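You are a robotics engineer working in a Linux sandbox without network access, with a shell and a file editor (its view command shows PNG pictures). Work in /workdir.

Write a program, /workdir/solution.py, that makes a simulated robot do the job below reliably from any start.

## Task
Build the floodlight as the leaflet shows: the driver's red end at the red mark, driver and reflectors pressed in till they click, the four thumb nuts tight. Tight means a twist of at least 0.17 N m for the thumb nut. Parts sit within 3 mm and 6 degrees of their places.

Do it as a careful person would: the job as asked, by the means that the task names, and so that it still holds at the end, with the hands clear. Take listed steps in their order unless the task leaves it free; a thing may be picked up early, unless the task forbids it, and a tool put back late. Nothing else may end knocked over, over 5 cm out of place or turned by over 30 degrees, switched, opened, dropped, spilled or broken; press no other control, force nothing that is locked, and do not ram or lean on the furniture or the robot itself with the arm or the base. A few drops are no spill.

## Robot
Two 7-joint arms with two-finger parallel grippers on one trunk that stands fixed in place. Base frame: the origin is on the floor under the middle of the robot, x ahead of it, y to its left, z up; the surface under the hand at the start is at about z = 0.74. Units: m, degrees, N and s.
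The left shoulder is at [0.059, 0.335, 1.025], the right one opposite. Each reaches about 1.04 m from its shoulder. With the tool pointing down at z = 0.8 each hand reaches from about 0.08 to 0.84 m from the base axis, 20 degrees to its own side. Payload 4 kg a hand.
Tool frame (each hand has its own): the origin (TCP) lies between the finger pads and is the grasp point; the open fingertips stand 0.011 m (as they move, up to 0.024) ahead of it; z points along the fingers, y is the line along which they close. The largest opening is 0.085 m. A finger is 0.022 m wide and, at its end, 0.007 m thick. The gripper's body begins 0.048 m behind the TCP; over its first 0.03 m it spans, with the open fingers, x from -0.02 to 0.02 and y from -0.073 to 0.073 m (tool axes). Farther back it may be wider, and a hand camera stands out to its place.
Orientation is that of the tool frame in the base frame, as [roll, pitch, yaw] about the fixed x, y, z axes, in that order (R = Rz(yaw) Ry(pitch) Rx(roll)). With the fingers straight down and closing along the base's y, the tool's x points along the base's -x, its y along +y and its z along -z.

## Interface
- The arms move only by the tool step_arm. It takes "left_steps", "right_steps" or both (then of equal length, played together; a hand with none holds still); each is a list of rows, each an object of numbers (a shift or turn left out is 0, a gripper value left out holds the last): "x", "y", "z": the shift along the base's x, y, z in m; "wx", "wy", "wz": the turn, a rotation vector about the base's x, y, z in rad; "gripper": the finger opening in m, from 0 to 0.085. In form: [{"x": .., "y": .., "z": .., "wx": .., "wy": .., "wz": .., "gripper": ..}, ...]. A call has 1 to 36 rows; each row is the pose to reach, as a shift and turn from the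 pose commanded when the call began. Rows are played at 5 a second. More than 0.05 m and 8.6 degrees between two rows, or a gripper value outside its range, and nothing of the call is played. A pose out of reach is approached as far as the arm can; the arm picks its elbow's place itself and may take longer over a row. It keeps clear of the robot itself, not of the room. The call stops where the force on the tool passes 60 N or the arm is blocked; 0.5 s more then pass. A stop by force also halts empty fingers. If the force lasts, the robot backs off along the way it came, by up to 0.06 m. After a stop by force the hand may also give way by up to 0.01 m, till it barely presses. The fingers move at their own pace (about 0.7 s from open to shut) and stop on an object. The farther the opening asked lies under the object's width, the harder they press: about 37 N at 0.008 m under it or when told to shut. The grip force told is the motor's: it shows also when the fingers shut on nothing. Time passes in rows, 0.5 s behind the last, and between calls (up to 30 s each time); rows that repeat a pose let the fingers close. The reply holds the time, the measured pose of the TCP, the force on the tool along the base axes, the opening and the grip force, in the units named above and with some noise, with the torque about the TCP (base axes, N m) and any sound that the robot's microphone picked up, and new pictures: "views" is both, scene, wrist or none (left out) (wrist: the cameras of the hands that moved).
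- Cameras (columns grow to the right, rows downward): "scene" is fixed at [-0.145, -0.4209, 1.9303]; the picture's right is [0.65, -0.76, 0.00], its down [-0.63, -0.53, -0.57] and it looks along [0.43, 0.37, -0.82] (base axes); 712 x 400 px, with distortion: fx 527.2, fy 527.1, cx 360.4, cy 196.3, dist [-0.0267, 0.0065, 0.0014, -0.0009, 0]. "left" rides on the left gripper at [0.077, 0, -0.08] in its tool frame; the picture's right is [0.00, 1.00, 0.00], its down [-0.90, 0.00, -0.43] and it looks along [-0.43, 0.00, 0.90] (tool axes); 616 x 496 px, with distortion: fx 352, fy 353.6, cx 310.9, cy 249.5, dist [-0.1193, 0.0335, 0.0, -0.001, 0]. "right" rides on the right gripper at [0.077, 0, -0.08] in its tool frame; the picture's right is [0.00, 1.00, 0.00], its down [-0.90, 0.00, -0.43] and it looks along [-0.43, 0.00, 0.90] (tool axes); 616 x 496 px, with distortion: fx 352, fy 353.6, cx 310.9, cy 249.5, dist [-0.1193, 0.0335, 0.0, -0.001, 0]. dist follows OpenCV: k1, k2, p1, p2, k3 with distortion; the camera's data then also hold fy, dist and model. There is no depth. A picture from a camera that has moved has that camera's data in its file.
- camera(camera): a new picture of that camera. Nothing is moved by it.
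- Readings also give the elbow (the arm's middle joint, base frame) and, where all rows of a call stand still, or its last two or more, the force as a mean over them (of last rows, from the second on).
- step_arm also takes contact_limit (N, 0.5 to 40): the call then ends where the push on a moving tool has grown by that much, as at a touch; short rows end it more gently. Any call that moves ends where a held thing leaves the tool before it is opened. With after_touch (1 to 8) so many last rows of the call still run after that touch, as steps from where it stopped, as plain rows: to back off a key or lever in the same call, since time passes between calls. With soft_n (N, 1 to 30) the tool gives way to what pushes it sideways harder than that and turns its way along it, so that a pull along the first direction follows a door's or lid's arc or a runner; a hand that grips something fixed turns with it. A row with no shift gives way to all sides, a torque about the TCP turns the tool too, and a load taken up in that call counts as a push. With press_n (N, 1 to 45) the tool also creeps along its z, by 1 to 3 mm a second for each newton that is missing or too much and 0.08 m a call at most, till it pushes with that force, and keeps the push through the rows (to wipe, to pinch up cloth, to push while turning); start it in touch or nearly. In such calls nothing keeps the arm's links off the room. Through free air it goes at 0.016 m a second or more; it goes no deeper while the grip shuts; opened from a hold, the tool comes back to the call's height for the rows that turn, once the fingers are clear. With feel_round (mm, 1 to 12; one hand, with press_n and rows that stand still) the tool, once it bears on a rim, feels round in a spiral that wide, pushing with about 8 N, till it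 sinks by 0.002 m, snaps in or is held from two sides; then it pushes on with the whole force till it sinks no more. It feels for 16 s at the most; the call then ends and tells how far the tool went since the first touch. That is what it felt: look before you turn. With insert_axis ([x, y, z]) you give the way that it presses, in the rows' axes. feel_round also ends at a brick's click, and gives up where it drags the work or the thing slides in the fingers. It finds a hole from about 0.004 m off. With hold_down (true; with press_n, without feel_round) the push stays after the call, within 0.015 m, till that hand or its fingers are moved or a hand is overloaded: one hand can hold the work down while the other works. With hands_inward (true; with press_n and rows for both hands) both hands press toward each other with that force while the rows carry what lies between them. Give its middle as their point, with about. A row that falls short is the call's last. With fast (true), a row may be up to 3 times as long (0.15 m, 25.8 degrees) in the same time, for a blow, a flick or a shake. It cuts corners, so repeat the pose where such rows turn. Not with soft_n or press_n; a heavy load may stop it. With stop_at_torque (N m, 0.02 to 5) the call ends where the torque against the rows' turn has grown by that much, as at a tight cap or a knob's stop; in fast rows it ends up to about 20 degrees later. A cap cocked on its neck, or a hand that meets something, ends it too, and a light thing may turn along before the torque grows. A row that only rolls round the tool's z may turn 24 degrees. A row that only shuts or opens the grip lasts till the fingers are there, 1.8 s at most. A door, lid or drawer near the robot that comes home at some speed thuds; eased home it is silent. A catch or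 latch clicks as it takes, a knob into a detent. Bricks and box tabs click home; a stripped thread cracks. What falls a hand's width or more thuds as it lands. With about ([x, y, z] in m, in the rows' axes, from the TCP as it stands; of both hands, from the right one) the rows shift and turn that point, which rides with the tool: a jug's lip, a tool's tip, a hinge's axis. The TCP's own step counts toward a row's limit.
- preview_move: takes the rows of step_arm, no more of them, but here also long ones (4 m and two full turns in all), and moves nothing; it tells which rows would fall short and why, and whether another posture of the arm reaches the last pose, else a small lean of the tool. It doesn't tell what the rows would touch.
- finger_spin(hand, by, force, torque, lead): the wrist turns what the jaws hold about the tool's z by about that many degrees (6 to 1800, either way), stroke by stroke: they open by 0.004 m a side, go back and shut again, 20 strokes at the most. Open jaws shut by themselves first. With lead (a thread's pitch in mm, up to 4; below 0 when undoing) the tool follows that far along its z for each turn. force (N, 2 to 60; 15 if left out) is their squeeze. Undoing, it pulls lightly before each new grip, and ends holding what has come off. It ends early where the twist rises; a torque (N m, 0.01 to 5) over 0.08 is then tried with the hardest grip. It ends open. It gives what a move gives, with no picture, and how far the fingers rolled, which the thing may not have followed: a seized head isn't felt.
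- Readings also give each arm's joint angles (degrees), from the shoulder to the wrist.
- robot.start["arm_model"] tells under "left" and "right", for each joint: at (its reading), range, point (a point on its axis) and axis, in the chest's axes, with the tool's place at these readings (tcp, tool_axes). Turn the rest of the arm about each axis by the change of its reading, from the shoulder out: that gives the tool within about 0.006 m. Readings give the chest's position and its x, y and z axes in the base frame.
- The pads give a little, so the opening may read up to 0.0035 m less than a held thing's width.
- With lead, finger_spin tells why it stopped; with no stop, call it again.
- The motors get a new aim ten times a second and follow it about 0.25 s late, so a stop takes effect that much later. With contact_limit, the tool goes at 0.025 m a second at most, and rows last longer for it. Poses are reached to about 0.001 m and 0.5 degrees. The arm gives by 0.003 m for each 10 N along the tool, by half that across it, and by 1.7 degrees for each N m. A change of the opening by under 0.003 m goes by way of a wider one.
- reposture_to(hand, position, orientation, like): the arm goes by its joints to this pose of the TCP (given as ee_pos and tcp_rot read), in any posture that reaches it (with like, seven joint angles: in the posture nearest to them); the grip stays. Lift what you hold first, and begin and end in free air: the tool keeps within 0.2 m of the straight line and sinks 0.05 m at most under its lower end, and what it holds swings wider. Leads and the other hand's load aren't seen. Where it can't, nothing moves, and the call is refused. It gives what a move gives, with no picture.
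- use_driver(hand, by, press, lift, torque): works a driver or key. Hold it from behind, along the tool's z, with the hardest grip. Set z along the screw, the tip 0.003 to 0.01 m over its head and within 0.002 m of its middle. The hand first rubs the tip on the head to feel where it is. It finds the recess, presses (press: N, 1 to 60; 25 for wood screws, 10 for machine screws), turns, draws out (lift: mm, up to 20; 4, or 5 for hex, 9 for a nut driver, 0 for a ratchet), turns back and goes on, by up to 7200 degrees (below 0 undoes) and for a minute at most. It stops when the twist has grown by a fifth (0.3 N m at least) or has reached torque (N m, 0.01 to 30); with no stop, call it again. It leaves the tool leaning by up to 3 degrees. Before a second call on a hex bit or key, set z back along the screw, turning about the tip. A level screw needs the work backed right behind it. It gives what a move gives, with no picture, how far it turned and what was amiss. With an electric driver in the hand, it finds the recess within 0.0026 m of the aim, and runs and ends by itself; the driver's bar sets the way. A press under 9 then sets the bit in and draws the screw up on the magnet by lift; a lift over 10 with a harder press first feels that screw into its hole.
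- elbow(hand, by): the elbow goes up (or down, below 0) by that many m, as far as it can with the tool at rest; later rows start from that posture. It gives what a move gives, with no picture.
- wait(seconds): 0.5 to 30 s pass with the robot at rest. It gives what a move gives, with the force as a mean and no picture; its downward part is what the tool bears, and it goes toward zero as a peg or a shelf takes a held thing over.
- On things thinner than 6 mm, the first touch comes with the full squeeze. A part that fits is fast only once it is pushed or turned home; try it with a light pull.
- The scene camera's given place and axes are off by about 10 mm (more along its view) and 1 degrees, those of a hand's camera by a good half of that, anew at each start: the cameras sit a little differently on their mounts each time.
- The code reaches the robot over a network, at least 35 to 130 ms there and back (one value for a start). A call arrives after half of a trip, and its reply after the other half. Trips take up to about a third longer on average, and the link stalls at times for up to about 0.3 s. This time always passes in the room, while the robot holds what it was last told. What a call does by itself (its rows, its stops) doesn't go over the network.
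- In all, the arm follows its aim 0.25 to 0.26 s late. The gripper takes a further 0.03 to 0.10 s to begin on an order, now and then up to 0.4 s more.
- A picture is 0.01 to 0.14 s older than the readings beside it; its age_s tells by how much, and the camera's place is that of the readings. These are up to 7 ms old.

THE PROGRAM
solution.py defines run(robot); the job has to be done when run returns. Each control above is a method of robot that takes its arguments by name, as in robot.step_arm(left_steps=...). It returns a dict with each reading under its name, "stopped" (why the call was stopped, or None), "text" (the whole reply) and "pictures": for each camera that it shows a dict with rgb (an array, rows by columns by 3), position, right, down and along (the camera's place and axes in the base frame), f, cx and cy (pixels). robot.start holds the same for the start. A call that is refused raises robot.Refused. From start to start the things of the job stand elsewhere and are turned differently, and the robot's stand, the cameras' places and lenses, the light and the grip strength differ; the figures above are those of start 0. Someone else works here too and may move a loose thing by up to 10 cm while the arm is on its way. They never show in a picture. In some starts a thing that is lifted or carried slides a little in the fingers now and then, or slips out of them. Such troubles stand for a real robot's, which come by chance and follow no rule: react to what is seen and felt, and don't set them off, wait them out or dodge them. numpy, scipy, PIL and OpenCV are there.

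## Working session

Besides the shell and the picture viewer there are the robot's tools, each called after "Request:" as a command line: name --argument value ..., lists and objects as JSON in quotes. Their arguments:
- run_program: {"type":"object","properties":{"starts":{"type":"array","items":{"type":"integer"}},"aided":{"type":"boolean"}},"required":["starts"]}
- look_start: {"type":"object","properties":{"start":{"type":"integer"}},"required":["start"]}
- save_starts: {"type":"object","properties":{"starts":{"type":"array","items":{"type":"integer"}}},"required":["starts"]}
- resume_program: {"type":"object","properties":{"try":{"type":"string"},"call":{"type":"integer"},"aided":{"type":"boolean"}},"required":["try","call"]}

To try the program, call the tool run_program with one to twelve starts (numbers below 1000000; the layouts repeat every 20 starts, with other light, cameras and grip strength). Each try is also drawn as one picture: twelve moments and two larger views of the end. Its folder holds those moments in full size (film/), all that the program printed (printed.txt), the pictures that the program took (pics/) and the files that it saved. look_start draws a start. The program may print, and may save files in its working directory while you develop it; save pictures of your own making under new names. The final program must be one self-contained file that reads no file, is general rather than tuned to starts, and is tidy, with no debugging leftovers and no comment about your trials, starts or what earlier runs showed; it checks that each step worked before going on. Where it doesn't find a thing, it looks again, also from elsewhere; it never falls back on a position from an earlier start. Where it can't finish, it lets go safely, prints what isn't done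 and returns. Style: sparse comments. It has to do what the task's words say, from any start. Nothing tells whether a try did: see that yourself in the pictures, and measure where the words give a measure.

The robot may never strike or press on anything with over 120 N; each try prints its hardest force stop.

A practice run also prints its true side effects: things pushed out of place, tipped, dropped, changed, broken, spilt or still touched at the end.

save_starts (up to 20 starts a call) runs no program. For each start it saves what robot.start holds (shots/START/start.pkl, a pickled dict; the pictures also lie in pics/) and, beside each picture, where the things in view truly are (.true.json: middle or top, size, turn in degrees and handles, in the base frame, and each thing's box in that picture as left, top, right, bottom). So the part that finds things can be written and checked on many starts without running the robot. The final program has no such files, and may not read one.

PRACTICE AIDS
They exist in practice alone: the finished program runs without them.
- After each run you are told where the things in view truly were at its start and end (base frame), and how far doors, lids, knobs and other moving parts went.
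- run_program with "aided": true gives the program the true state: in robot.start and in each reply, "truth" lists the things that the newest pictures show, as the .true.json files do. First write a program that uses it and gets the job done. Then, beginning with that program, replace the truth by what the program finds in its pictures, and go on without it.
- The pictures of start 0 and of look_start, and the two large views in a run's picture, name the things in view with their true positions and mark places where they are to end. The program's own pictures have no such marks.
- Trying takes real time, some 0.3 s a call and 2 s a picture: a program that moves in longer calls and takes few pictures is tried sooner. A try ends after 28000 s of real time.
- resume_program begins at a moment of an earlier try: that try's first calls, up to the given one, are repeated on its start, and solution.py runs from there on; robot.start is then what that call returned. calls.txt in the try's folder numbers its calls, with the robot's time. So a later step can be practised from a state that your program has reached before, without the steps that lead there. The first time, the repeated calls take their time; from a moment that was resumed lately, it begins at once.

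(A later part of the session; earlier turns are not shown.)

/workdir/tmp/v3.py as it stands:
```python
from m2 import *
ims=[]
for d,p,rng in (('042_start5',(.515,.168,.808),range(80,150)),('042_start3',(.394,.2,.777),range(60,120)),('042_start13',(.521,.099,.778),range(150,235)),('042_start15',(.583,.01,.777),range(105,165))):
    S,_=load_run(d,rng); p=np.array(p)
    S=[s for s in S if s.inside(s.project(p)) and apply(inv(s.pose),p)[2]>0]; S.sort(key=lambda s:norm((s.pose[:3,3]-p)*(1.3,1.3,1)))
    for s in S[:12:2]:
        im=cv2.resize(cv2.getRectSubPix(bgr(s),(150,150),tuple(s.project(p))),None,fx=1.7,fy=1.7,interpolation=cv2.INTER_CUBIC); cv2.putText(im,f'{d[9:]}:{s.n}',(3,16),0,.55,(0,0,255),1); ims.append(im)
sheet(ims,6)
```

```bash
cd /workdir; for s in 15 8 3 17; do echo "== $s"; tac runs/043_start$s/log.txt | sed '/DROP/q' | tac | grep -E "DROP|turning|drag|^- |GOT|set down|gap|before|seen|examined.*\] (0\.[5-9]|1\.)[0-9]* \(" | sed 's/np.float64//; s/array//; s/, [0-9]*, [0-9]*, [0-9]*, [0-9]*\]/]/; s/examined \[[^]]*\]/ex/; s/\([0-9]\.[0-9][0-9][0-9][0-9]\)[0-9]*/\1/g' | cut -c1-110 | head -34; done; grep examined runs/043_start17/log.txt | head -12 | cut -c1-80; cd tmp; sed -i "s/^for d,p,rng in .*/for d,p,rng in (('043_start8',(.395,.124,.748),range(100,190)),('043_start3',(.444,.137,.765),range(110,190)),('043_start17',(.54,.227,.79),range(30,120))):/" v3.py; python3 v3.py
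```

```text
== 15
DROP [-70.8  40. ] 232
  ex [85] 0.91 (76, ([ 569.8, -545.6,  784.2]), '')
  drag right 146.5 [-38.2  32.3] lean 15
- the hand met something over the reflector
  ex [98] 0.82 (97, ([597.3,  11. , 770.2]), '')
  ex [108] 0.58 (84, ([313.7, 229.7, 759.7]), '')
  ex [113] 0.95 (61, ([580.1,  16.8, 774.4]), '')
  turning left 16.0 lean 35 ((55.0590), 2) waist [-1.3 -0.6 18.6] open 0.043 room 0.0004
  before 0.74 [-1.4 -0.1  0.9 -0.9 16.5 -0. ]
  gap 0.0074 32.4 [-3.6  0.3  2. ]
  set down 0.72 [ 572.5 -151.6  762.2]
  ex [119] 1.22 (0, ([ 580.7, -139.6,  755.8]), '')
  seen 1.0 144 [ 580.5 -139.6  746.1] -99.5 tilt 0.1 
  before 0.94 [ 0.4 -0.2  0.  -5.5 -5.8 -0. ]
  gap 0.042 31.7 [0.  0.8 0.5]
GOT reflector after 1 call 382
  set down 0.21 [ 580.  -148.   746.1]
== 8
DROP [-38.1  97.6] 244
  ex [99] 0.67 (86, ([315.6, -10.9, 810.2]), '')
  ex [109] 0.8 (175, ([387.3, 127. , 748.3]), '')
  drag left 21.5 [ 2.5 -9.7] lean 0
  ex [119] 0.82 (178, ([388.8, 123. , 748. ]), '')
  drag left 16.5 [7.1 7. ] lean 0
  ex [124] 0.82 (179, ([390.8, 125.1, 748.2]), '')
  drag left 23.1 [-4.9  8.7] lean 0
- the hand met something over the thumb nut
  ex [156, 157, 158, 159] 0.6 (109, ([241.9, 360.4, 751. ]), '')
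  ex [161] 0.91 (179, ([390.8, 125.3, 748.1]), '')
  drag left 20.9 [ 9.5 -3. ] lean 0
  ex [166] 0.83 (175, ([395.4, 124. , 748.3]), '')
  drag left 19.7 [ 9.5 -3. ] lean 0
- the hand met something over the thumb nut
== 3
DROP [70. 45.] 182
  ex [73] 0.6 (112, ([474.3, 416.6, 780.5]), '')
  ex [88] 1.08 (49, ([452.8, 126.3, 775.6]), '')
  turning right 4.94 lean 0 ((48.0589), 0) waist [-8.   0.  20.5] open 0.044 room 0.0032
  before 0.87 [  1.4   0.2  -0.8 -10.3  11.1   1.2]
  gap 0.0408 19.5 [ 0.   0.2 -0.3]
  set down 1.26 [563.4 107.9 749.4]
- the right hand lost its part
  ex [121] 1.17 (172, ([457.7, 131.2, 766.1]), '')
  drag right 0.6 [-32.   38.4] lean 0
  ex [126] 1.19 (172, ([445. , 136.5, 766.3]), '')
  drag right 0.5 [-21.   45.4] lean 0
  ex [131] 1.18 (172, ([444.3, 136.3, 766. ]), '')
  drag right 0.6 [-21.   45.4] lean 0
  ex [136] 1.15 (172, ([444.5, 136.2, 765.8]), '')
  drag right 0.6 [-21.   45.4] lean 0
  ex [141] 1.17 (172, ([444.4, 136.4, 765.9]), '')
  drag right 0.6 [-21.   45.4] lean 0
  ex [146] 1.17 (172, ([444.4, 136.3, 766. ]), '')
  drag right 0.6 [-21.   45.4] lean 0
  ex [151] 1.2 (172, ([444.5, 136.3, 766. ]), '')
  drag right 0.6 [-21.   45.4] lean 0
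  ex [156] 1.2 (172, ([444.7, 136.4, 766. ]), '')
- no hand can take the LED module to its seat
== 17
DROP [ 69.  -49.2] 71
  ex [49] 0.54 (160, ([544.7, 230.9, 777.2]), '')
  ex [76] 0.51 (163, ([513.9, 336.3, 758. ]), '')
- not seen
  ex [117] 0.74 (159, ([542.6, 220.6, 778.4]), '')
  ex [142] 0.5 (163, ([513. , 336.3, 758.3]), '')
- not seen
  ex [184] 0.54 (180, ([527.8, 332.8, 762. ]), '')
  ex [208] 0.6 (179, ([528.5, 332.9, 761.2]), '')
- not seen
  examined [590. 218. 753.] [39, 40, 41, 42, 43] 0 None
  examined [250. 514. 753.] [44, 45, 46, 47, 48] 0 None
  examined [481.6 247.6 767.3] [49, 50, 51, 52, 53] 0.54 (160, array([544.7, 230
  examined [250. 594. 753.] [54, 55, 56, 57, 58] 0 None
  examined [250. 652. 753.] [59, 60, 61, 62, 63] 0 None
  examined [ 650. -818.  753.] [64, 65] 0 None
  examined [364.3 518.  767.6] [66, 67, 68, 69, 70] 0 None
  examined [568.3 498.4 767.5] [71, 72, 73, 74, 75] 0 None
  examined [478.1 329.5 749.4] [76, 77, 78, 79, 80] 0.51 (163, array([513.9, 336
  examined [250. 326. 753.] [81, 82, 83, 84] 0 None
  examined [284.5 495.5 753. ] [85, 86, 87, 88, 89] 0 None
  examined [547.7 224.4 750. ] [102, 103, 104, 105, 106] 0 None
```

View /workdir/tmp/a.png

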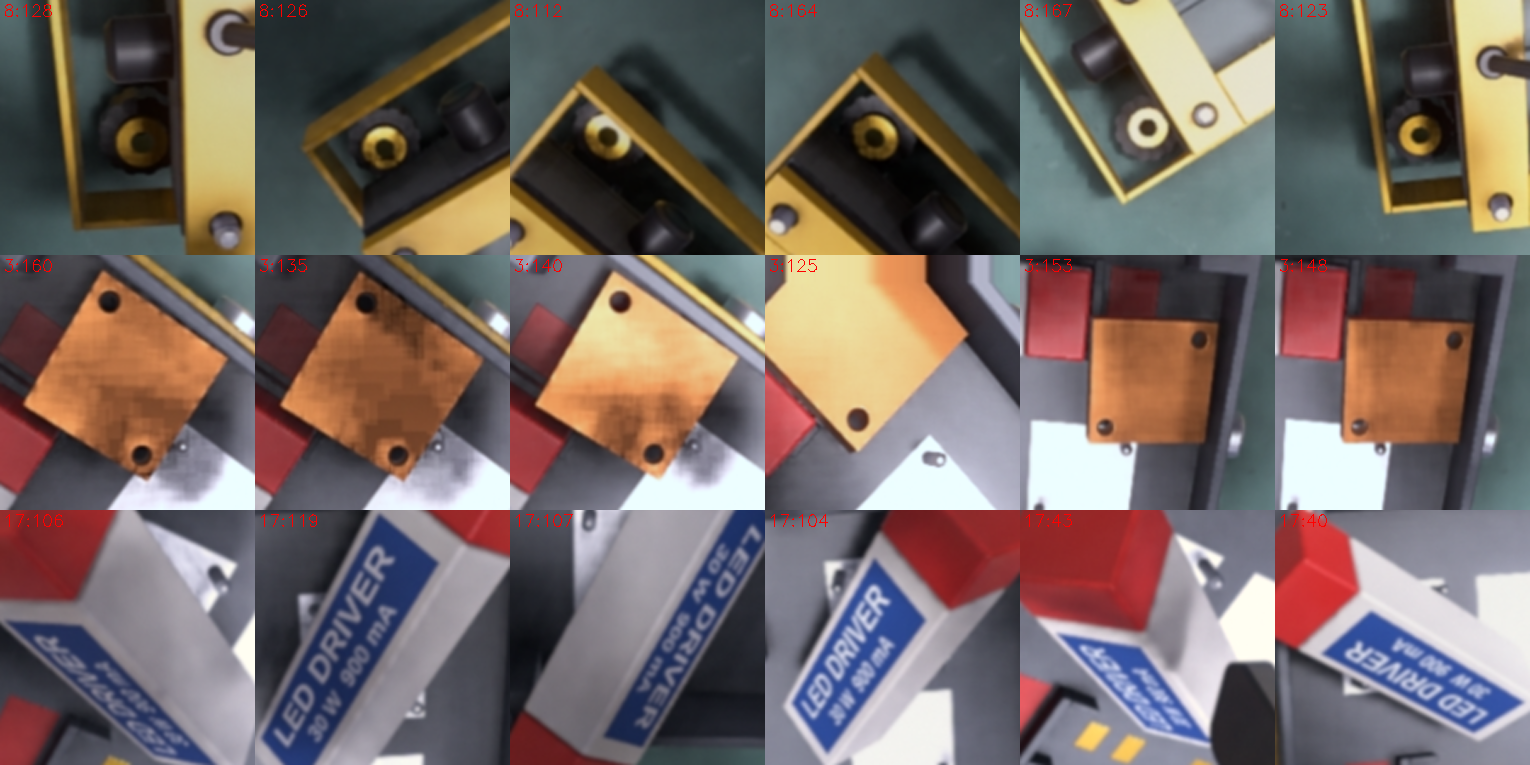

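```bash
cd /workdir && cat build.sh && wc -l src/* && cat src/g_job.py
```

```text
#!/bin/bash
# build.sh [statefile [extra.py]]: dev build with logging; "final": clean build
cd /workdir
if [ "$1" = final ]; then cat src/[a-y]_*.py | grep -v -E '^\s*LOG\(' > solution.py
else cat src/[a-z]_*.py > solution.py
  if [ -n "$1" ]; then echo "_STATE = '$(cat $1)'" >> solution.py; echo "_BASE = $(basename $1 | tr -dc 0-9)" >> solution.py; fi
  if [ -n "$2" ]; then cat $2 >> solution.py; fi
fi
python3 -m py_compile solution.py
    81 src/a_geometry.py
   186 src/b_shapes.py
   223 src/c_vision.py
   245 src/d_search.py
   216 src/e_arm.py
   117 src/f_bench.py
   793 src/g_job.py
    76 src/z_log.py
  1937 total
# ---------------------------------------------------------------- the job

class Step:
    """One picture of the leaflet: the part, its seats in the housing and how it is held.

    width: what the fingers close on. tips: the fingertips' height over the part's underside.
    spare: the room beside each open finger. entry: how far over its seat the part meets its guides.
    release: by how much the fingers may open at the seat.
    """

    def __init__(self, shape, seats, width, tips, spare, entry, holds=((0, 0, 0),), ways=(0, 180), release=9):
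        self.shape, self.ways, self.clicks, self.release = shape, ways, shape in (DRIVER, CUP), release * MM
        self.width, self.entry, self.opening = width * MM, entry * MM, (width + 2 * spare) * MM
        self.hover = shape.edges[:, 2].max() - tips * MM + 0.004
        self.waist = np.array([0, 0, (tips * MM + shape.size[2]) / 2])
        self.seats = [at(*np.array(seat) * MM) for seat in seats]
        self.holds = [at(x * MM, y * MM, tips * MM + fingertip(self.width), yaw) @ DOWN for x, y, yaw in holds]


STEPS = [
    Step(DRIVER, [(0, CRADLE_Y, FLOOR + 0.3)], 26, 7, 4, 11, ((0, 0, 0), (0, 0, 180)), ways=(0,), release=4),
    Step(MODULE, [(x, y, FLOOR + 0.3) for x, y in PADS], 40, 1.5, 4, 11),
    Step(CUP, [(x, y, FLOOR + 8.3) for x, y in PADS], 42, 11.5, 4, 4),
    Step(SEAL, [(0, 0, RIM)], 18, -2, 5, 18, ((0, 61, 0), (0, 61, 180))),
    Step(COVER, [(0, 0, RIM + 5)], 14, 22, 8, 13),
    Step(NUT, [(x, y, RIM + 11) for x, y in STUDS], 25, 4, 4, 8, ways=range(0, 360, 30))]
APPROACH = 0.036
WEDGED = 16  # a part whose best grip costs more is dragged free first
LATCH_FORCE = 13
TIGHT, RUN_UP_TORQUE, FINAL_TORQUE = 0.17, 0.22, 0.3  # N m


def raised(T, height):
    return at(z=height) @ T


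def leaned(tool, degrees):
    """The tool pose turned about the line along which the fingers close; above 0 the camera rises."""
    return tool @ pose(rotvec=(0, np.radians(degrees), 0))


def best_lean(in_hand):
    """The hand's lean at which a held part can be set down best, and how far from upright that leaves it."""
    for up, cost in (((0, 0, 1), 0), ((1, 0, 0), 2), ((-1, 0, 0), 2), ((0, 1, 0), 3.5), ((0, -1, 0), 3.5), ((0, 0, -1), 6)):
        x, y, z = in_hand[:3, :3] @ up
        lean = np.degrees(np.arctan2(x, -z))
        if abs(y) < 0.6 and -42 < lean < 62:
            return lean, cost
    return 0, 8


def odd_grips(step, thing):
    """Yields (cost, tool pose, opening, part pose) for grips that lean, or are off-centre, skewed or narrow."""
    shape, hand = thing.shape, hand_points(step.width)
    level_way = 0 if shape.turns else np.arctan2(thing.pose[2, 1], thing.pose[2, 0])
    roomy = itertools.product((-40, -32, -15, 0, 15, 35, 55), (7, 4, 2, 0.5), (0, -14, 14), [0], [step.opening])
    cramped = itertools.product((-15, 0, 15), (2, 0.5, -0.5), (0, -17, 17), (0, -12, 12), [step.width + 4 * MM])
    for (lean, depth, along, skew, opening), turn in itertools.product(
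            [*roomy, *cramped], np.radians(range(0, 360, 90 if shape.turns else 20))):
        frame = thing.pose @ pose(rotvec=(turn, 0, 0) if shape is DRIVER else (0, 0, turn + level_way))
        if abs(frame[2, 1]) > 0.48 or not shape.turns and (along or skew or depth < 0):
            continue
        part, slant = thing.pose if shape.turns else frame, np.arcsin(frame[2, 1])
        waist = apply(thing.pose, step.waist) + along * MM * frame[:3, 0]
        upright = at(*waist, yaw_of(frame)) @ pose(rotvec=(slant, 0, 0)) @ at(yaw=skew) @ DOWN
        for aside in (0, -4, 4, -8, 8):
            tool = leaned(upright, lean) @ at(aside * MM, 0, depth * MM - fingertip(step.width))
            if apply(tool, hand)[:, 2].min() > thing.foot + 0.6 * MM:
                end_lean, cost = best_lean(inv(tool) @ part)
                end = leaned(DOWN, end_lean)
                drop = Thing(shape, end @ inv(tool) @ part).foot - apply(end, hand)[:, 2].min()
                cost += (1.5 / np.clip(depth, 0.4, 11 - abs(aside)) + max(0, drop + MM) / 0.008
                         + abs(lean) / 100 + abs(along) / 10 + abs(skew) / 8 + 2 * abs(slant) + (opening < step.opening))
                yield cost, tool, opening, part


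def rough_grips(thing, yaws):
    """Yields the same for grips from any side, in which the part may turn as the fingers close."""
    hull = apply(thing.pose, hull_points(thing.shape))
    for yaw, lean, depth, aside in itertools.product(yaws, (-15, 0, 15, 35), (3, -1), (0, -2, 2, -4, 4, -8, 8)):
        upright = at(*thing.middle, yaw) @ DOWN
        span = (hull - thing.middle) @ upright[:3, 1]
        opening = np.ptp(span) + 5 * MM
        tool = leaned(upright, lean) @ at(aside * MM, (span.min() + span.max()) / 2, depth * MM - fingertip(opening))
        if opening < 0.06 and apply(tool, hand_points(opening))[:, 2].min() > thing.foot + MM:
            yield 7 + abs(lean) / 50 + abs(aside) / 5 + (depth < 0), tool, opening, thing.pose


class Bench:
    """What is known of the things, and how the arms get about among them."""

    def __init__(self, robot):
        self.robot = robot
        self.left, self.right = self.arms = [Arm(robot, 'left'), Arm(robot, 'right')]
        self.arm = self.housing = self.ground = self.held = self.in_hand = None
        self.loose, self.built, self.failed_grips = [], [], []
        self.origins = {}  # where the large parts lay, to put them back there
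        self.uneven = []  # the modules' pedestals and the board with rails
        self.blemishes = []  # oddments that were there from the beginning

    def things(self):
        return [self.housing, *self.loose]

    # ---- looking

    def overview(self, attempt):
        """Shots of the whole bench, from other places with each attempt."""
        shift, turn = ((0, 0), (0.07, -35), (-0.07, 35))[attempt % 3]
        shots = []
        for arm in sorted(self.arms, key=lambda a: a is not self.arm):
            self.use(arm)
            arm.rise()
            for x, y in ((0.35, 0.2), (0.35, 0), (0.35, -0.2), (0.55, -0.2), (0.55, 0), (0.55, 0.2)):
                view = at(x, 0.07 + arm.sign * (0.23 + y + shift), TABLE + 0.33, arm.sign * (90 + turn)) @ DOWN
                arm.swing(arm.drawn_in(view, 0.025))
                shots.append(arm.shoot())
        return shots

    def survey(self):
        for arm in self.arms:
            arm.rise()
        shots = []
        for attempt in range(3):
            shots += self.overview(attempt)
            groups = [find(shots, HOUSING, 1), find(shots, MODULE, 3)]
            if all(groups):
                break
        else:
            raise Trouble('the housing or the LED modules are not to be seen')
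        self.housing = groups[0][0]
        self.take_stock(shots)
        for arm in (self.right, self.left):
            own = [s for s in shots if s.arm is arm]
            for anchors in sorted(groups, key=lambda group: abs(group[0].pose[1, 3] - arm.shoulder[1])):
                own += self.circle(arm, np.r_[np.mean([t.pose[:2, 3] for t in anchors], 0), TABLE + 0.025])
                if calibrate(arm, own, anchors):
                    break
            else:
                raise Trouble(f'the {arm.side} camera could not be calibrated')
            arm.reconcile(own)
            LOG('fine bias', arm.bias * 1000)
        self.take_stock(shots)
        self.blemishes = self.ground.oddments
        self.uneven = [copy.copy(t) for t in self.loose if t.shape is MODULE]
        self.uneven += [b for b in self.ground.boards if all(beside(b, t.middle) > 0 for t in self.uneven)]

    def circle(self, arm, middle):
        """Shots of a place from all sides."""
        self.use(arm)
        shots = []
        for wind, lean, distance in ((15, 15, 0.22), (100, -20, 0.22), (190, 0, 0.2), (280, 12, 0.22), (130, 0, 0.17)):
            shots += self.shoot_from(middle, (arm.viewpoint(middle, distance + d, wind + w, lean * k)
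                                              for k in (1, 0) for d in (0, 0.04) for w in (0, 30, -15)))
        return shots

    def hidden(self, point, tool):
        """Whether something strange stands between the point and the camera of a hand at this pose."""
        eye = (tool @ self.left.mount)[:3, 3]
        return self.ground.off_strange(np.linspace(point, eye, 20)[4:]) < -0.002

    def shoot_from(self, point, views):
        """A shot of the point from the first of the views that the hand can safely take, if there is one."""
        for view in views:
            if min(self.arm.margin(view), self.clearance(view, self.arm.gap)) > 0.012 and not self.hidden(point, view):
                with contextlib.suppress(FellShort):
                    self.travel(view)
                return [self.arm.shoot()]
        return []

    def lacking(self, step):
        return len(step.seats) - sum(t.shape is step.shape for t in self.loose + self.built)

    def credible(self, thing):
        """Whether a small part can really lie there: print on a label or on the leaflet may look like one."""
        cell = self.ground.under(thing.middle)
        borne = thing.foot < TABLE + 0.025 or any(t.shape.large and beside(t, thing.middle) < 0.04 for t in self.things())
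        return borne and self.ground.top[cell] and self.ground.to_strange[0][cell] > 0

    def take_stock(self, shots):
        self.loose = []
        for step in STEPS:
            if step.shape.large and self.lacking(step):
                self.loose += find(shots, step.shape, 1, self.things())
        self.ground = Ground(shots, self.things())
        for step in STEPS:
            if not step.shape.large and self.lacking(step):
                self.loose += find(shots, step.shape, self.lacking(step), self.things() + self.built, credible=self.credible)
        self.ground.note_oddments(shots, self.things())
        LOG('stock', [(t.shape.name[:3], *(t.pose[:3, 3] * 1000).round().astype(int).tolist()) for t in self.things()], len(self.ground.boards))

    def look_again(self, step, attempt):
        shots, before = self.overview(attempt), self.housing.pose
        seen = find(shots, self.housing.shape, 1, near=before, radius=0.13)
        if seen and apart(seen[0].pose, before) > 0.002:
            self.housing.pose = at(*seen[0].pose[:2, 3], before[2, 3], yaw_of(before) + wrap(yaw_of(seen[0].pose) - yaw_of(before), 180))
        if not self.track_housing(shots):
            raise Trouble('the housing is not to be seen')
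        self.take_stock(shots)
        if not step.shape.large:
            self.seek_fallen(step, shots)

    def suspect_places(self, step):
        """Where a fallen part may lie, likeliest first; each place is a list of points."""
        oddments = sorted(self.ground.oddments, key=lambda p: norm(p - self.housing.middle))
        new = [[p] for p in oddments if all(norm(p - old) > 0.012 for old in self.blemishes)]
        grid = np.array(list(itertools.product((-0.055, 0, 0.055), (-0.03, 0.03), [0])))
        floors = [self.housing.pose @ at(z=step.seats[0][2, 3])] + [t.pose for t in self.loose if t.shape.large]
        in_bracket = apply(self.housing.pose, [(x, 0.082, 0) for x in (-0.055, 0, 0.055)])
        return [*new[:2], apply(floors[0], grid), *new[2:5], *(apply(T, grid) for T in floors[1:]), in_bracket,
                *([p] for p in oddments[:3])]

    def seek_fallen(self, step, shots):
        """Looks closely at doubtful parts, and at suspect places while a part of this step is missing."""
        others = [t for t in self.things() if t.shape is not step.shape]
        doubtful = [t for t in self.loose if t.shape is step.shape
                    and likeness(best_views(shots, t, others), copy.copy(t), [t.pose], others) < 0.9]
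        LOG('  doubtful', [t.pose[:3, 3] * 1000 for t in doubtful], 'oddments', np.reshape(self.ground.oddments, (-1, 3))[:, :2].round(2).tolist())
        self.loose = [t for t in self.loose if t not in doubtful]
        visited, vague = [], [(0, None)]
        for centres in [[np.r_[t.middle[:2], max(t.foot, TABLE)]] for t in doubtful] + self.suspect_places(step):
            if self.lacking(step) and (len(centres) > 1 or all(norm(centres[0] - p) > 0.02 for p in visited)):
                visited.append(centres[0])
                score, thing = self.examine(step.shape, centres)
                if score > 0.82:
                    self.loose.append(thing)
                else:
                    vague.append((score, thing))
        score, thing = max(vague, key=lambda result: result[0])
        if self.lacking(step) and score > 0.75:
            self.loose.append(thing)

    def examine(self, shape, centres):
        """Looks at a place from all sides for a part in any pose; gives the best (likeness, thing)."""
        middle = np.mean(centres, 0) + (0, 0, 0.01)
        shots = self.circle(min(self.arms, key=lambda arm: norm(arm.shoulder - middle)), middle)
        others = self.things() + self.built
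        results = [r for centre in centres for r in find_fallen(shots, shape, centre, others) if r[0] > 0.5 and self.credible(r[1])]
        results = [(refine_fallen(shots, thing, others), thing) for _, thing in sorted(results, key=lambda r: -r[0])[:4]]
        score, thing = max(results, key=lambda r: r[0], default=(0, None))
        LOG('  examined', middle * 1000, [s.n for s in shots], round(score, 2), thing and (round(tilt_of(thing.pose)), thing.middle * 1000, TRUE(shots[-1], thing)))
        return score, thing

    def track_housing(self, shots, hints=()):
        """Updates where the housing stands; tells whether the shots showed it."""
        before, freedom, reaches = self.housing.pose, (2, 2, 0.15, 0.03, 0.03, 1), (2, 1.5, 1, 0.7)
        share, points = best_fit(shots, self.housing, [before, *hints], freedom, reaches, self.things())
        if share < 0.55:
            guesses = [at(x, y) @ before for x, y in itertools.product((0, -0.003, 0.003), repeat=2)]
            share, points = best_fit(shots, self.housing, guesses, freedom, reaches, self.things())
        LOG('  housing', round(share, 2), points, twist(inv(before) @ self.housing.pose) * 1000)
        matched = share > 0.4 and points > 50
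        if not matched:
            self.housing.pose = before
        for thing in self.built:
            thing.pose = self.housing.pose @ thing.seat
        return matched

    def track_held(self, shot):
< truncated lines 278-517 >
...g.pose, False
        arm.grip(step.width - 0.012 if exact else 0)
        LOG('  gap', arm.gap, arm.squeeze, arm.force)
        if not (-0.005 < arm.gap - step.width < 0.003 if exact else arm.holding):
            self.held = None
            raise Trouble(f'the fingers did not close on the {thing.shape.name}')
        self.failed_grips.pop()

    def lay_ready(self, step, seat, thing, arm, tool, opening, where):
        """Takes a part into the open; a quarter turn is a grip leaning one way, let go leaning the other."""
        thing.pose = where
        self.use(arm)
        self.grasp(step, thing, tool, opening, APPROACH, exact=False)
        self.set_aside(step, seat)
        return self.find_again(step, thing, TABLE + 0.003)

    def drag_out(self, step, thing):
        """Slides a wedged part toward the open under the shut fingertips."""
        slide = self.way_out(thing)
        cost, arm, tool = self.drag_option(thing, slide)
        LOG('  drag', arm.side, round(cost, 1), slide[:2, 3] * 1000, 'lean', round(tilt_of(tool @ DOWN)))
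        if cost == np.inf:
            raise Trouble(f'the {step.shape.name} is out of reach')
        self.use(arm)
        self.travel(self.aloft(tool @ at(z=-APPROACH)), 0)
        arm.play(arm.path([tool @ at(z=-APPROACH), tool, raised(tool, -0.018)], 2 * MM), contact_limit=3)
        if arm.pose[2, 3] > tool[2, 3] + 0.006:
            self.failed_grips.append(tool)
            raise Trouble(f'the hand met something over the {step.shape.name}')
        arm.press(4)
        arm.play(arm.path([slide @ arm.pose], 2 * MM), press_n=4, soft_n=6)
        self.let_go()
        thing.pose = at(*(arm.pose - tool)[:2, 3] / 2) @ thing.pose
        return self.find_again(step, thing, max(thing.foot, TABLE))

    def find_again(self, step, thing, floor):
        self.loose.remove(thing)
        score, thing = self.examine(step.shape, [np.r_[thing.middle[:2], floor]])
        if score < 0.62:
            raise Trouble(f'the {step.shape.name} is not where it was left')
        self.loose.append(thing)
        return thing

    def set_aside(self, step, seat):
        """Lifts the held part, draws it out from under what overhangs it and sets it down in the open."""
        arm = self.arm
        if not self.lift(0.02):
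            raise Trouble(f'the {step.shape.name} does not come free')
        if self.clearance(raised(arm.pose, 0.05), arm.gap, self.things()) < 0:
            arm.feel(at(*-0.06 * arm.pose[:2, 2]) @ arm.pose, 5, 4 * MM)
        self.set_down(step, seat)

    def lift(self, height):
        """Draws the held part up with a light pull; tells whether it came."""
        return not self.arm.feel(raised(self.arm.pose, height), 7, 1.5 * MM)

    def spot_options(self, step):
        """Yields (cost, pose) for setting the held part down on free spots, the nearest first."""
        arm, thing = self.arm, self.held
        spots = self.ground.free_spots(thing.shape.radius, [t for t in self.things() + self.uneven if t is not thing])
        lean, unfinished = best_lean(self.in_hand)
        winds = (120, 60, 180, 240) if thing.shape.turns or abs(lean) > 20 or unfinished else (120,)
        for spot, wind in itertools.product(sorted(spots, key=lambda p: norm(p - arm.pose[:3, 3])), winds):
            if arm.margin(at(*spot) @ step.holds[0]) < 0.02:
                continue
            there = Thing(thing.shape, leaned(arm.facing(*spot, wind), lean) @ self.in_hand)
            there.pose = at(*(spot - there.middle)[:2], TABLE + 0.006 - there.foot) @ there.pose
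            cost = self.strain(arm, there.pose @ inv(self.in_hand), step.opening, ())
            if unfinished:
                heading = np.degrees(np.arctan2(-there.pose[1, 2], -there.pose[0, 2]))
                next_grip = leaned(at(*there.middle, heading) @ DOWN, -32) @ at(z=-0.017)
                cost += min(8, *(self.strain(a, next_grip, step.opening, ()) for a in self.arms))
            if cost < np.inf:
                yield cost, there.pose

    def set_down(self, step, seat):
        """Puts the held part on the nearest free spot from which a hand can take it to the seat."""
        arm, thing = self.arm, self.held
        best = (3, self.origins[thing.shape]) if thing.shape in self.origins else (np.inf, thing.pose)
        for tried, (cost, where) in enumerate(self.spot_options(step)):
            if best[0] < 1.5 + tried / 40:
                break
            if cost < best[0]:
                upright = Thing(thing.shape, at(*Thing(thing.shape, where).middle[:2], TABLE + 0.006, yaw_of(where)))
                best = min(best, (cost + self.choose(step, seat, [upright], self.arms)[0], where), key=lambda option: option[0])
        cost, thing.pose = best
        if cost == np.inf:
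            raise Trouble(f'there is no free spot for the {thing.shape.name}')
        goal = thing.pose @ inv(self.in_hand)
        LOG('  set down', round(cost, 2), thing.pose[:3, 3] * 1000)
        self.travel(self.aloft(goal))
        if not arm.feel(raised(goal, 0.025), 5, 0.008):
            arm.feel(raised(goal, -0.04), 4, 2 * MM)
        thing.pose = arm.pose @ self.in_hand
        self.let_go(0.016)

    def let_go(self, wider=0.009):
        arm = self.arm
        if arm.holding:
            arm.grip(arm.gap + wider)
        self.held = None
        with contextlib.suppress(FellShort):
            arm.move(raised(arm.pose, 0.02), step=0.006)
            arm.move(self.aloft(raised(arm.pose, 0.04)), step=0.015)

    # ---- fitting

    def line_up(self, step, seat, aside):
        """Brings the held part just over its seat and lowers it till it touches."""
        arm = self.arm
        self.track_held(arm.shoot())
        self.travel(self.aloft(raised(self.housing.pose @ seat @ inv(self.in_hand), 0.05)))
        for height in (0.012, 0.003, 0.003):
            shot = arm.shoot()
            self.track_held(shot)
            if not self.track_housing([shot]) and height > 0.01:
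                raise Trouble('the housing is no longer where it was')
            goal = self.housing.pose @ seat @ inv(self.in_hand) @ at(aside)
            arm.settle(raised(goal, step.entry + height), 0.08 * height)
        arm.feel(raised(goal, -0.002), 4)

    def press_home(self, step, seat):
        """Presses the held part in, feeling round if it catches; tells whether it went home."""
        arm, force = self.arm, LATCH_FORCE if step.clicks else 5
        for more, options in ((0, {}), (5, {'feel_round': 3})):
            arm.press(force + more, **options)
            shot, home = arm.shoot(), step.clicks and arm.clicked
            if not home:
                self.track_held(shot)
            dragged = shot.tool @ self.in_hand @ inv(seat)
            self.track_housing([shot], [at(*dragged[:2, 3], self.housing.pose[2, 3], yaw_of(dragged))] if options else [])
            LOG('  pressed', more, twist(inv(self.housing.pose @ seat) @ shot.tool @ self.in_hand) * 1000, arm.force, arm.clicked)
            home = home or (not step.clicks and self.sits(self.held, seat, 0.003))
            if home:
                break
        arm.press(1)
        return home or (step.clicks and arm.clicked)

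    def start_thread(self):
        """Turns the held nut a little on its stud; a light pull tells whether the thread took."""
        self.arm.press(3)
        self.arm.turn(30, 4, press_n=3)
        self.arm.press(1)
        took = self.arm.feel(raised(self.arm.pose, 0.006), 4, 0.5 * MM)
        LOG('  thread', took)
        return took

    def tighten(self, step, seat):
        """Runs the held nut down its stud, then gives it a firm last turn."""
        arm, nut, self.held = self.arm, self.held, None
        for spins in range(10):
            snug = arm.spin(1800, RUN_UP_TORQUE)
            shot = arm.shoot()
            self.track_housing([shot])
            home = self.housing.pose @ seat
            home = home @ at(yaw=yaw_of(arm.pose) - yaw_of(home))
            share, _ = best_fit([shot], nut, [raised(home, h * MM) for h in (0, 3, 6)], (0.5, 2, 3, 1, 1, 1), (2, 1.5, 1, 0.7))
            LOG('  spun', snug, round(share, 2), twist(inv(home) @ nut.pose) * 1000, twist(inv(home @ step.holds[0]) @ arm.pose) * 1000, TRUE(shot, nut))
            if share < 0.4:
                raise Trouble('the thumb nut is not on its stud')
            arm.settle(raised(home @ step.holds[0], MM), 0.3 * MM)
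            torque = arm.turn_firmly(FINAL_TORQUE) if snug or spins > 2 else 0
            if torque > TIGHT + 0.01:
                print(f'A thumb nut is tight at {torque:.2f} N m.')
                return
        raise Trouble('the thumb nut does not get tight')

    def install(self, step, seat, things):
        self.fetch(step, seat, things)
        thing = self.held
        for aside in (0, 0, 0, None) if step.shape.turns else (0, -2.5 * MM, 2.5 * MM, None):
            if not self.lift(0.02):
                if self.sits(thing, seat, step.entry + 0.003):
                    break
                raise Trouble(f'the {thing.shape.name} does not come free')
            if aside is None:
                raise Trouble(f'the {thing.shape.name} does not go into its seat')
            way = seat @ at(yaw=self.place_option(self.arm, step, seat, inv(self.in_hand))[1])
            self.line_up(step, way, aside)
            if self.start_thread() if step.shape is NUT else self.press_home(step, way):
                break
        if step.shape is NUT:
            self.tighten(step, seat)
        return thing

    def inspect(self, thing, seat):
        """Looks whether the part that was just let go sits where it should."""
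        shots, here = [self.arm.shoot()], self.arm.pose
        for x, y in ((-0.05, 0), (0, 0.05), (0, -0.05), (None, None)):
            self.track_housing(shots)
            share, points = best_fit(shots, thing, [self.housing.pose @ seat], (2, 2, 2, 2, 2, 2), (2, 1.5, 1, 0.7), self.things())
            LOG('  seated', round(share, 2), points, twist(inv(self.housing.pose @ seat) @ thing.pose) * 1000, TRUE(shots[-1], thing))
            if share > 0.55 and points > 25 and self.sits(thing, seat):
                return
            if x is not None:
                shots += self.shoot_from(thing.middle, [raised(here, 0.02) @ at(x, y)])
        raise Trouble(f'the {thing.shape.name} is not seen in its seat')

    def free_hand(self, step, seat):
        """After a mishap: sets down what the hand still holds and takes it clear."""
        self.arm.wait()
        if self.held and self.arm.holding and not self.arm.clicked and self.lift(0.025):
            return self.set_down(step, seat)
        self.let_go(step.release)

    def fit(self, step, seat):
        """Builds one part in; after each mishap it looks the bench over and starts afresh."""
        installed = False
        for attempt in range(12):
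            try:
                if attempt:
                    self.free_hand(step, seat)
                    self.look_again(step, attempt - 1)
                things = [t for t in self.loose if t.shape is step.shape]
                if not things:
                    raise Trouble(f'no {step.shape.name} is to be seen')
                thing = min(things, key=lambda t: apart(t.pose, self.housing.pose @ seat))
                latched = step.clicks and apart(thing.pose, self.housing.pose @ seat) < 0.005
                if not (installed and (latched or self.sits(thing, seat))):
                    installed = False
                    thing, installed = self.install(step, seat, things), True
                    self.let_go(step.release)
                    self.inspect(thing, seat)
                break
            except (Trouble, self.robot.Refused) as trouble:
                print(f'Looking again: {trouble}.')
                installed = installed or bool(self.held and self.arm.clicked)
        else:
            raise Trouble(f'the {step.shape.name} could not be fitted')
        thing.seat = level(inv(self.housing.pose) @ thing.pose)
        thing.seat[2, 3] = seat[2, 3]
        self.loose.remove(thing)
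        self.built.append(thing)
        self.housing.shape = joined(self.housing.shape, thing.shape, thing.seat)

    def press_again(self, step, thing):
        (_, way), arm, hold = min(((self.place_option(arm, step, thing.seat, hold), arm, hold)
                                   for arm in self.arms for hold in step.holds), key=lambda option: option[0])
        grip, opening = thing.seat @ at(yaw=way) @ hold, step.width + step.release
        self.use(arm)
        self.travel(self.aloft(raised(self.housing.pose @ grip, 0.05)), opening)
        if not self.track_housing([arm.shoot()]):
            self.look_again(step, 0)
            self.use(arm)
        try:
            self.grasp(step, thing, self.housing.pose @ grip, opening, step.hover)
            arm.press(LATCH_FORCE)
            arm.press(1)
        except Trouble as trouble:
            print(f'Not pressed: {trouble}.')
        self.let_go(step.release)

    def unlatched(self):
        return sum(t.shape in (DRIVER, CUP) for t in self.built) > self.left.latched + self.right.latched

    def secure_latches(self):
        """After a pop, presses the latched parts, the latest first, till one clicks in again."""
        for thing, step in itertools.product(self.built[::-1] * 2, STEPS):
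            if step.clicks and step.shape is thing.shape and self.unlatched():
                print(f'A latch has let go: pressing the {thing.shape.name} again.')
                self.press_again(step, thing)

    def open_seats(self):
        return [(step, seat) for step in STEPS for seat in step.seats
                if not any(t.shape is step.shape and apart(t.seat, seat) < 0.01 for t in self.built)]

    def build(self):
        self.survey()
        for step, seat in self.open_seats():
            if step.shape is CUP:
                module = min((t for t in self.built if t.shape is MODULE), key=lambda t: apart(t.seat, seat))
                seat = at(*module.seat[:2, 3], seat[2, 3])
            self.fit(step, seat)
            if step.shape in (DRIVER, MODULE, CUP):
                self.secure_latches()

    def withdraw(self):
        """Lowers what is still held onto whatever is under it and takes the hand away."""
        if self.held:
            self.arm.feel(raised(self.arm.pose, TABLE - self.arm.pose[2, 3]), 3, 2 * MM)
        if self.arm and self.ground:
            self.let_go()
            self.park()


def run(robot):
    builder = Builder(robot)
    for stage in (builder.build, builder.withdraw):
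        try:
            stage()
        except (Trouble, robot.Refused) as trouble:
            print(f'Stopped: {trouble}.')
    missing = [step.shape.name for step, _ in builder.open_seats()]
    if builder.unlatched():
        missing.append('a latch that was heard to let go')
    print('Not done: ' + ', '.join(missing) + '.' if missing else 'The floodlight is built.')
```

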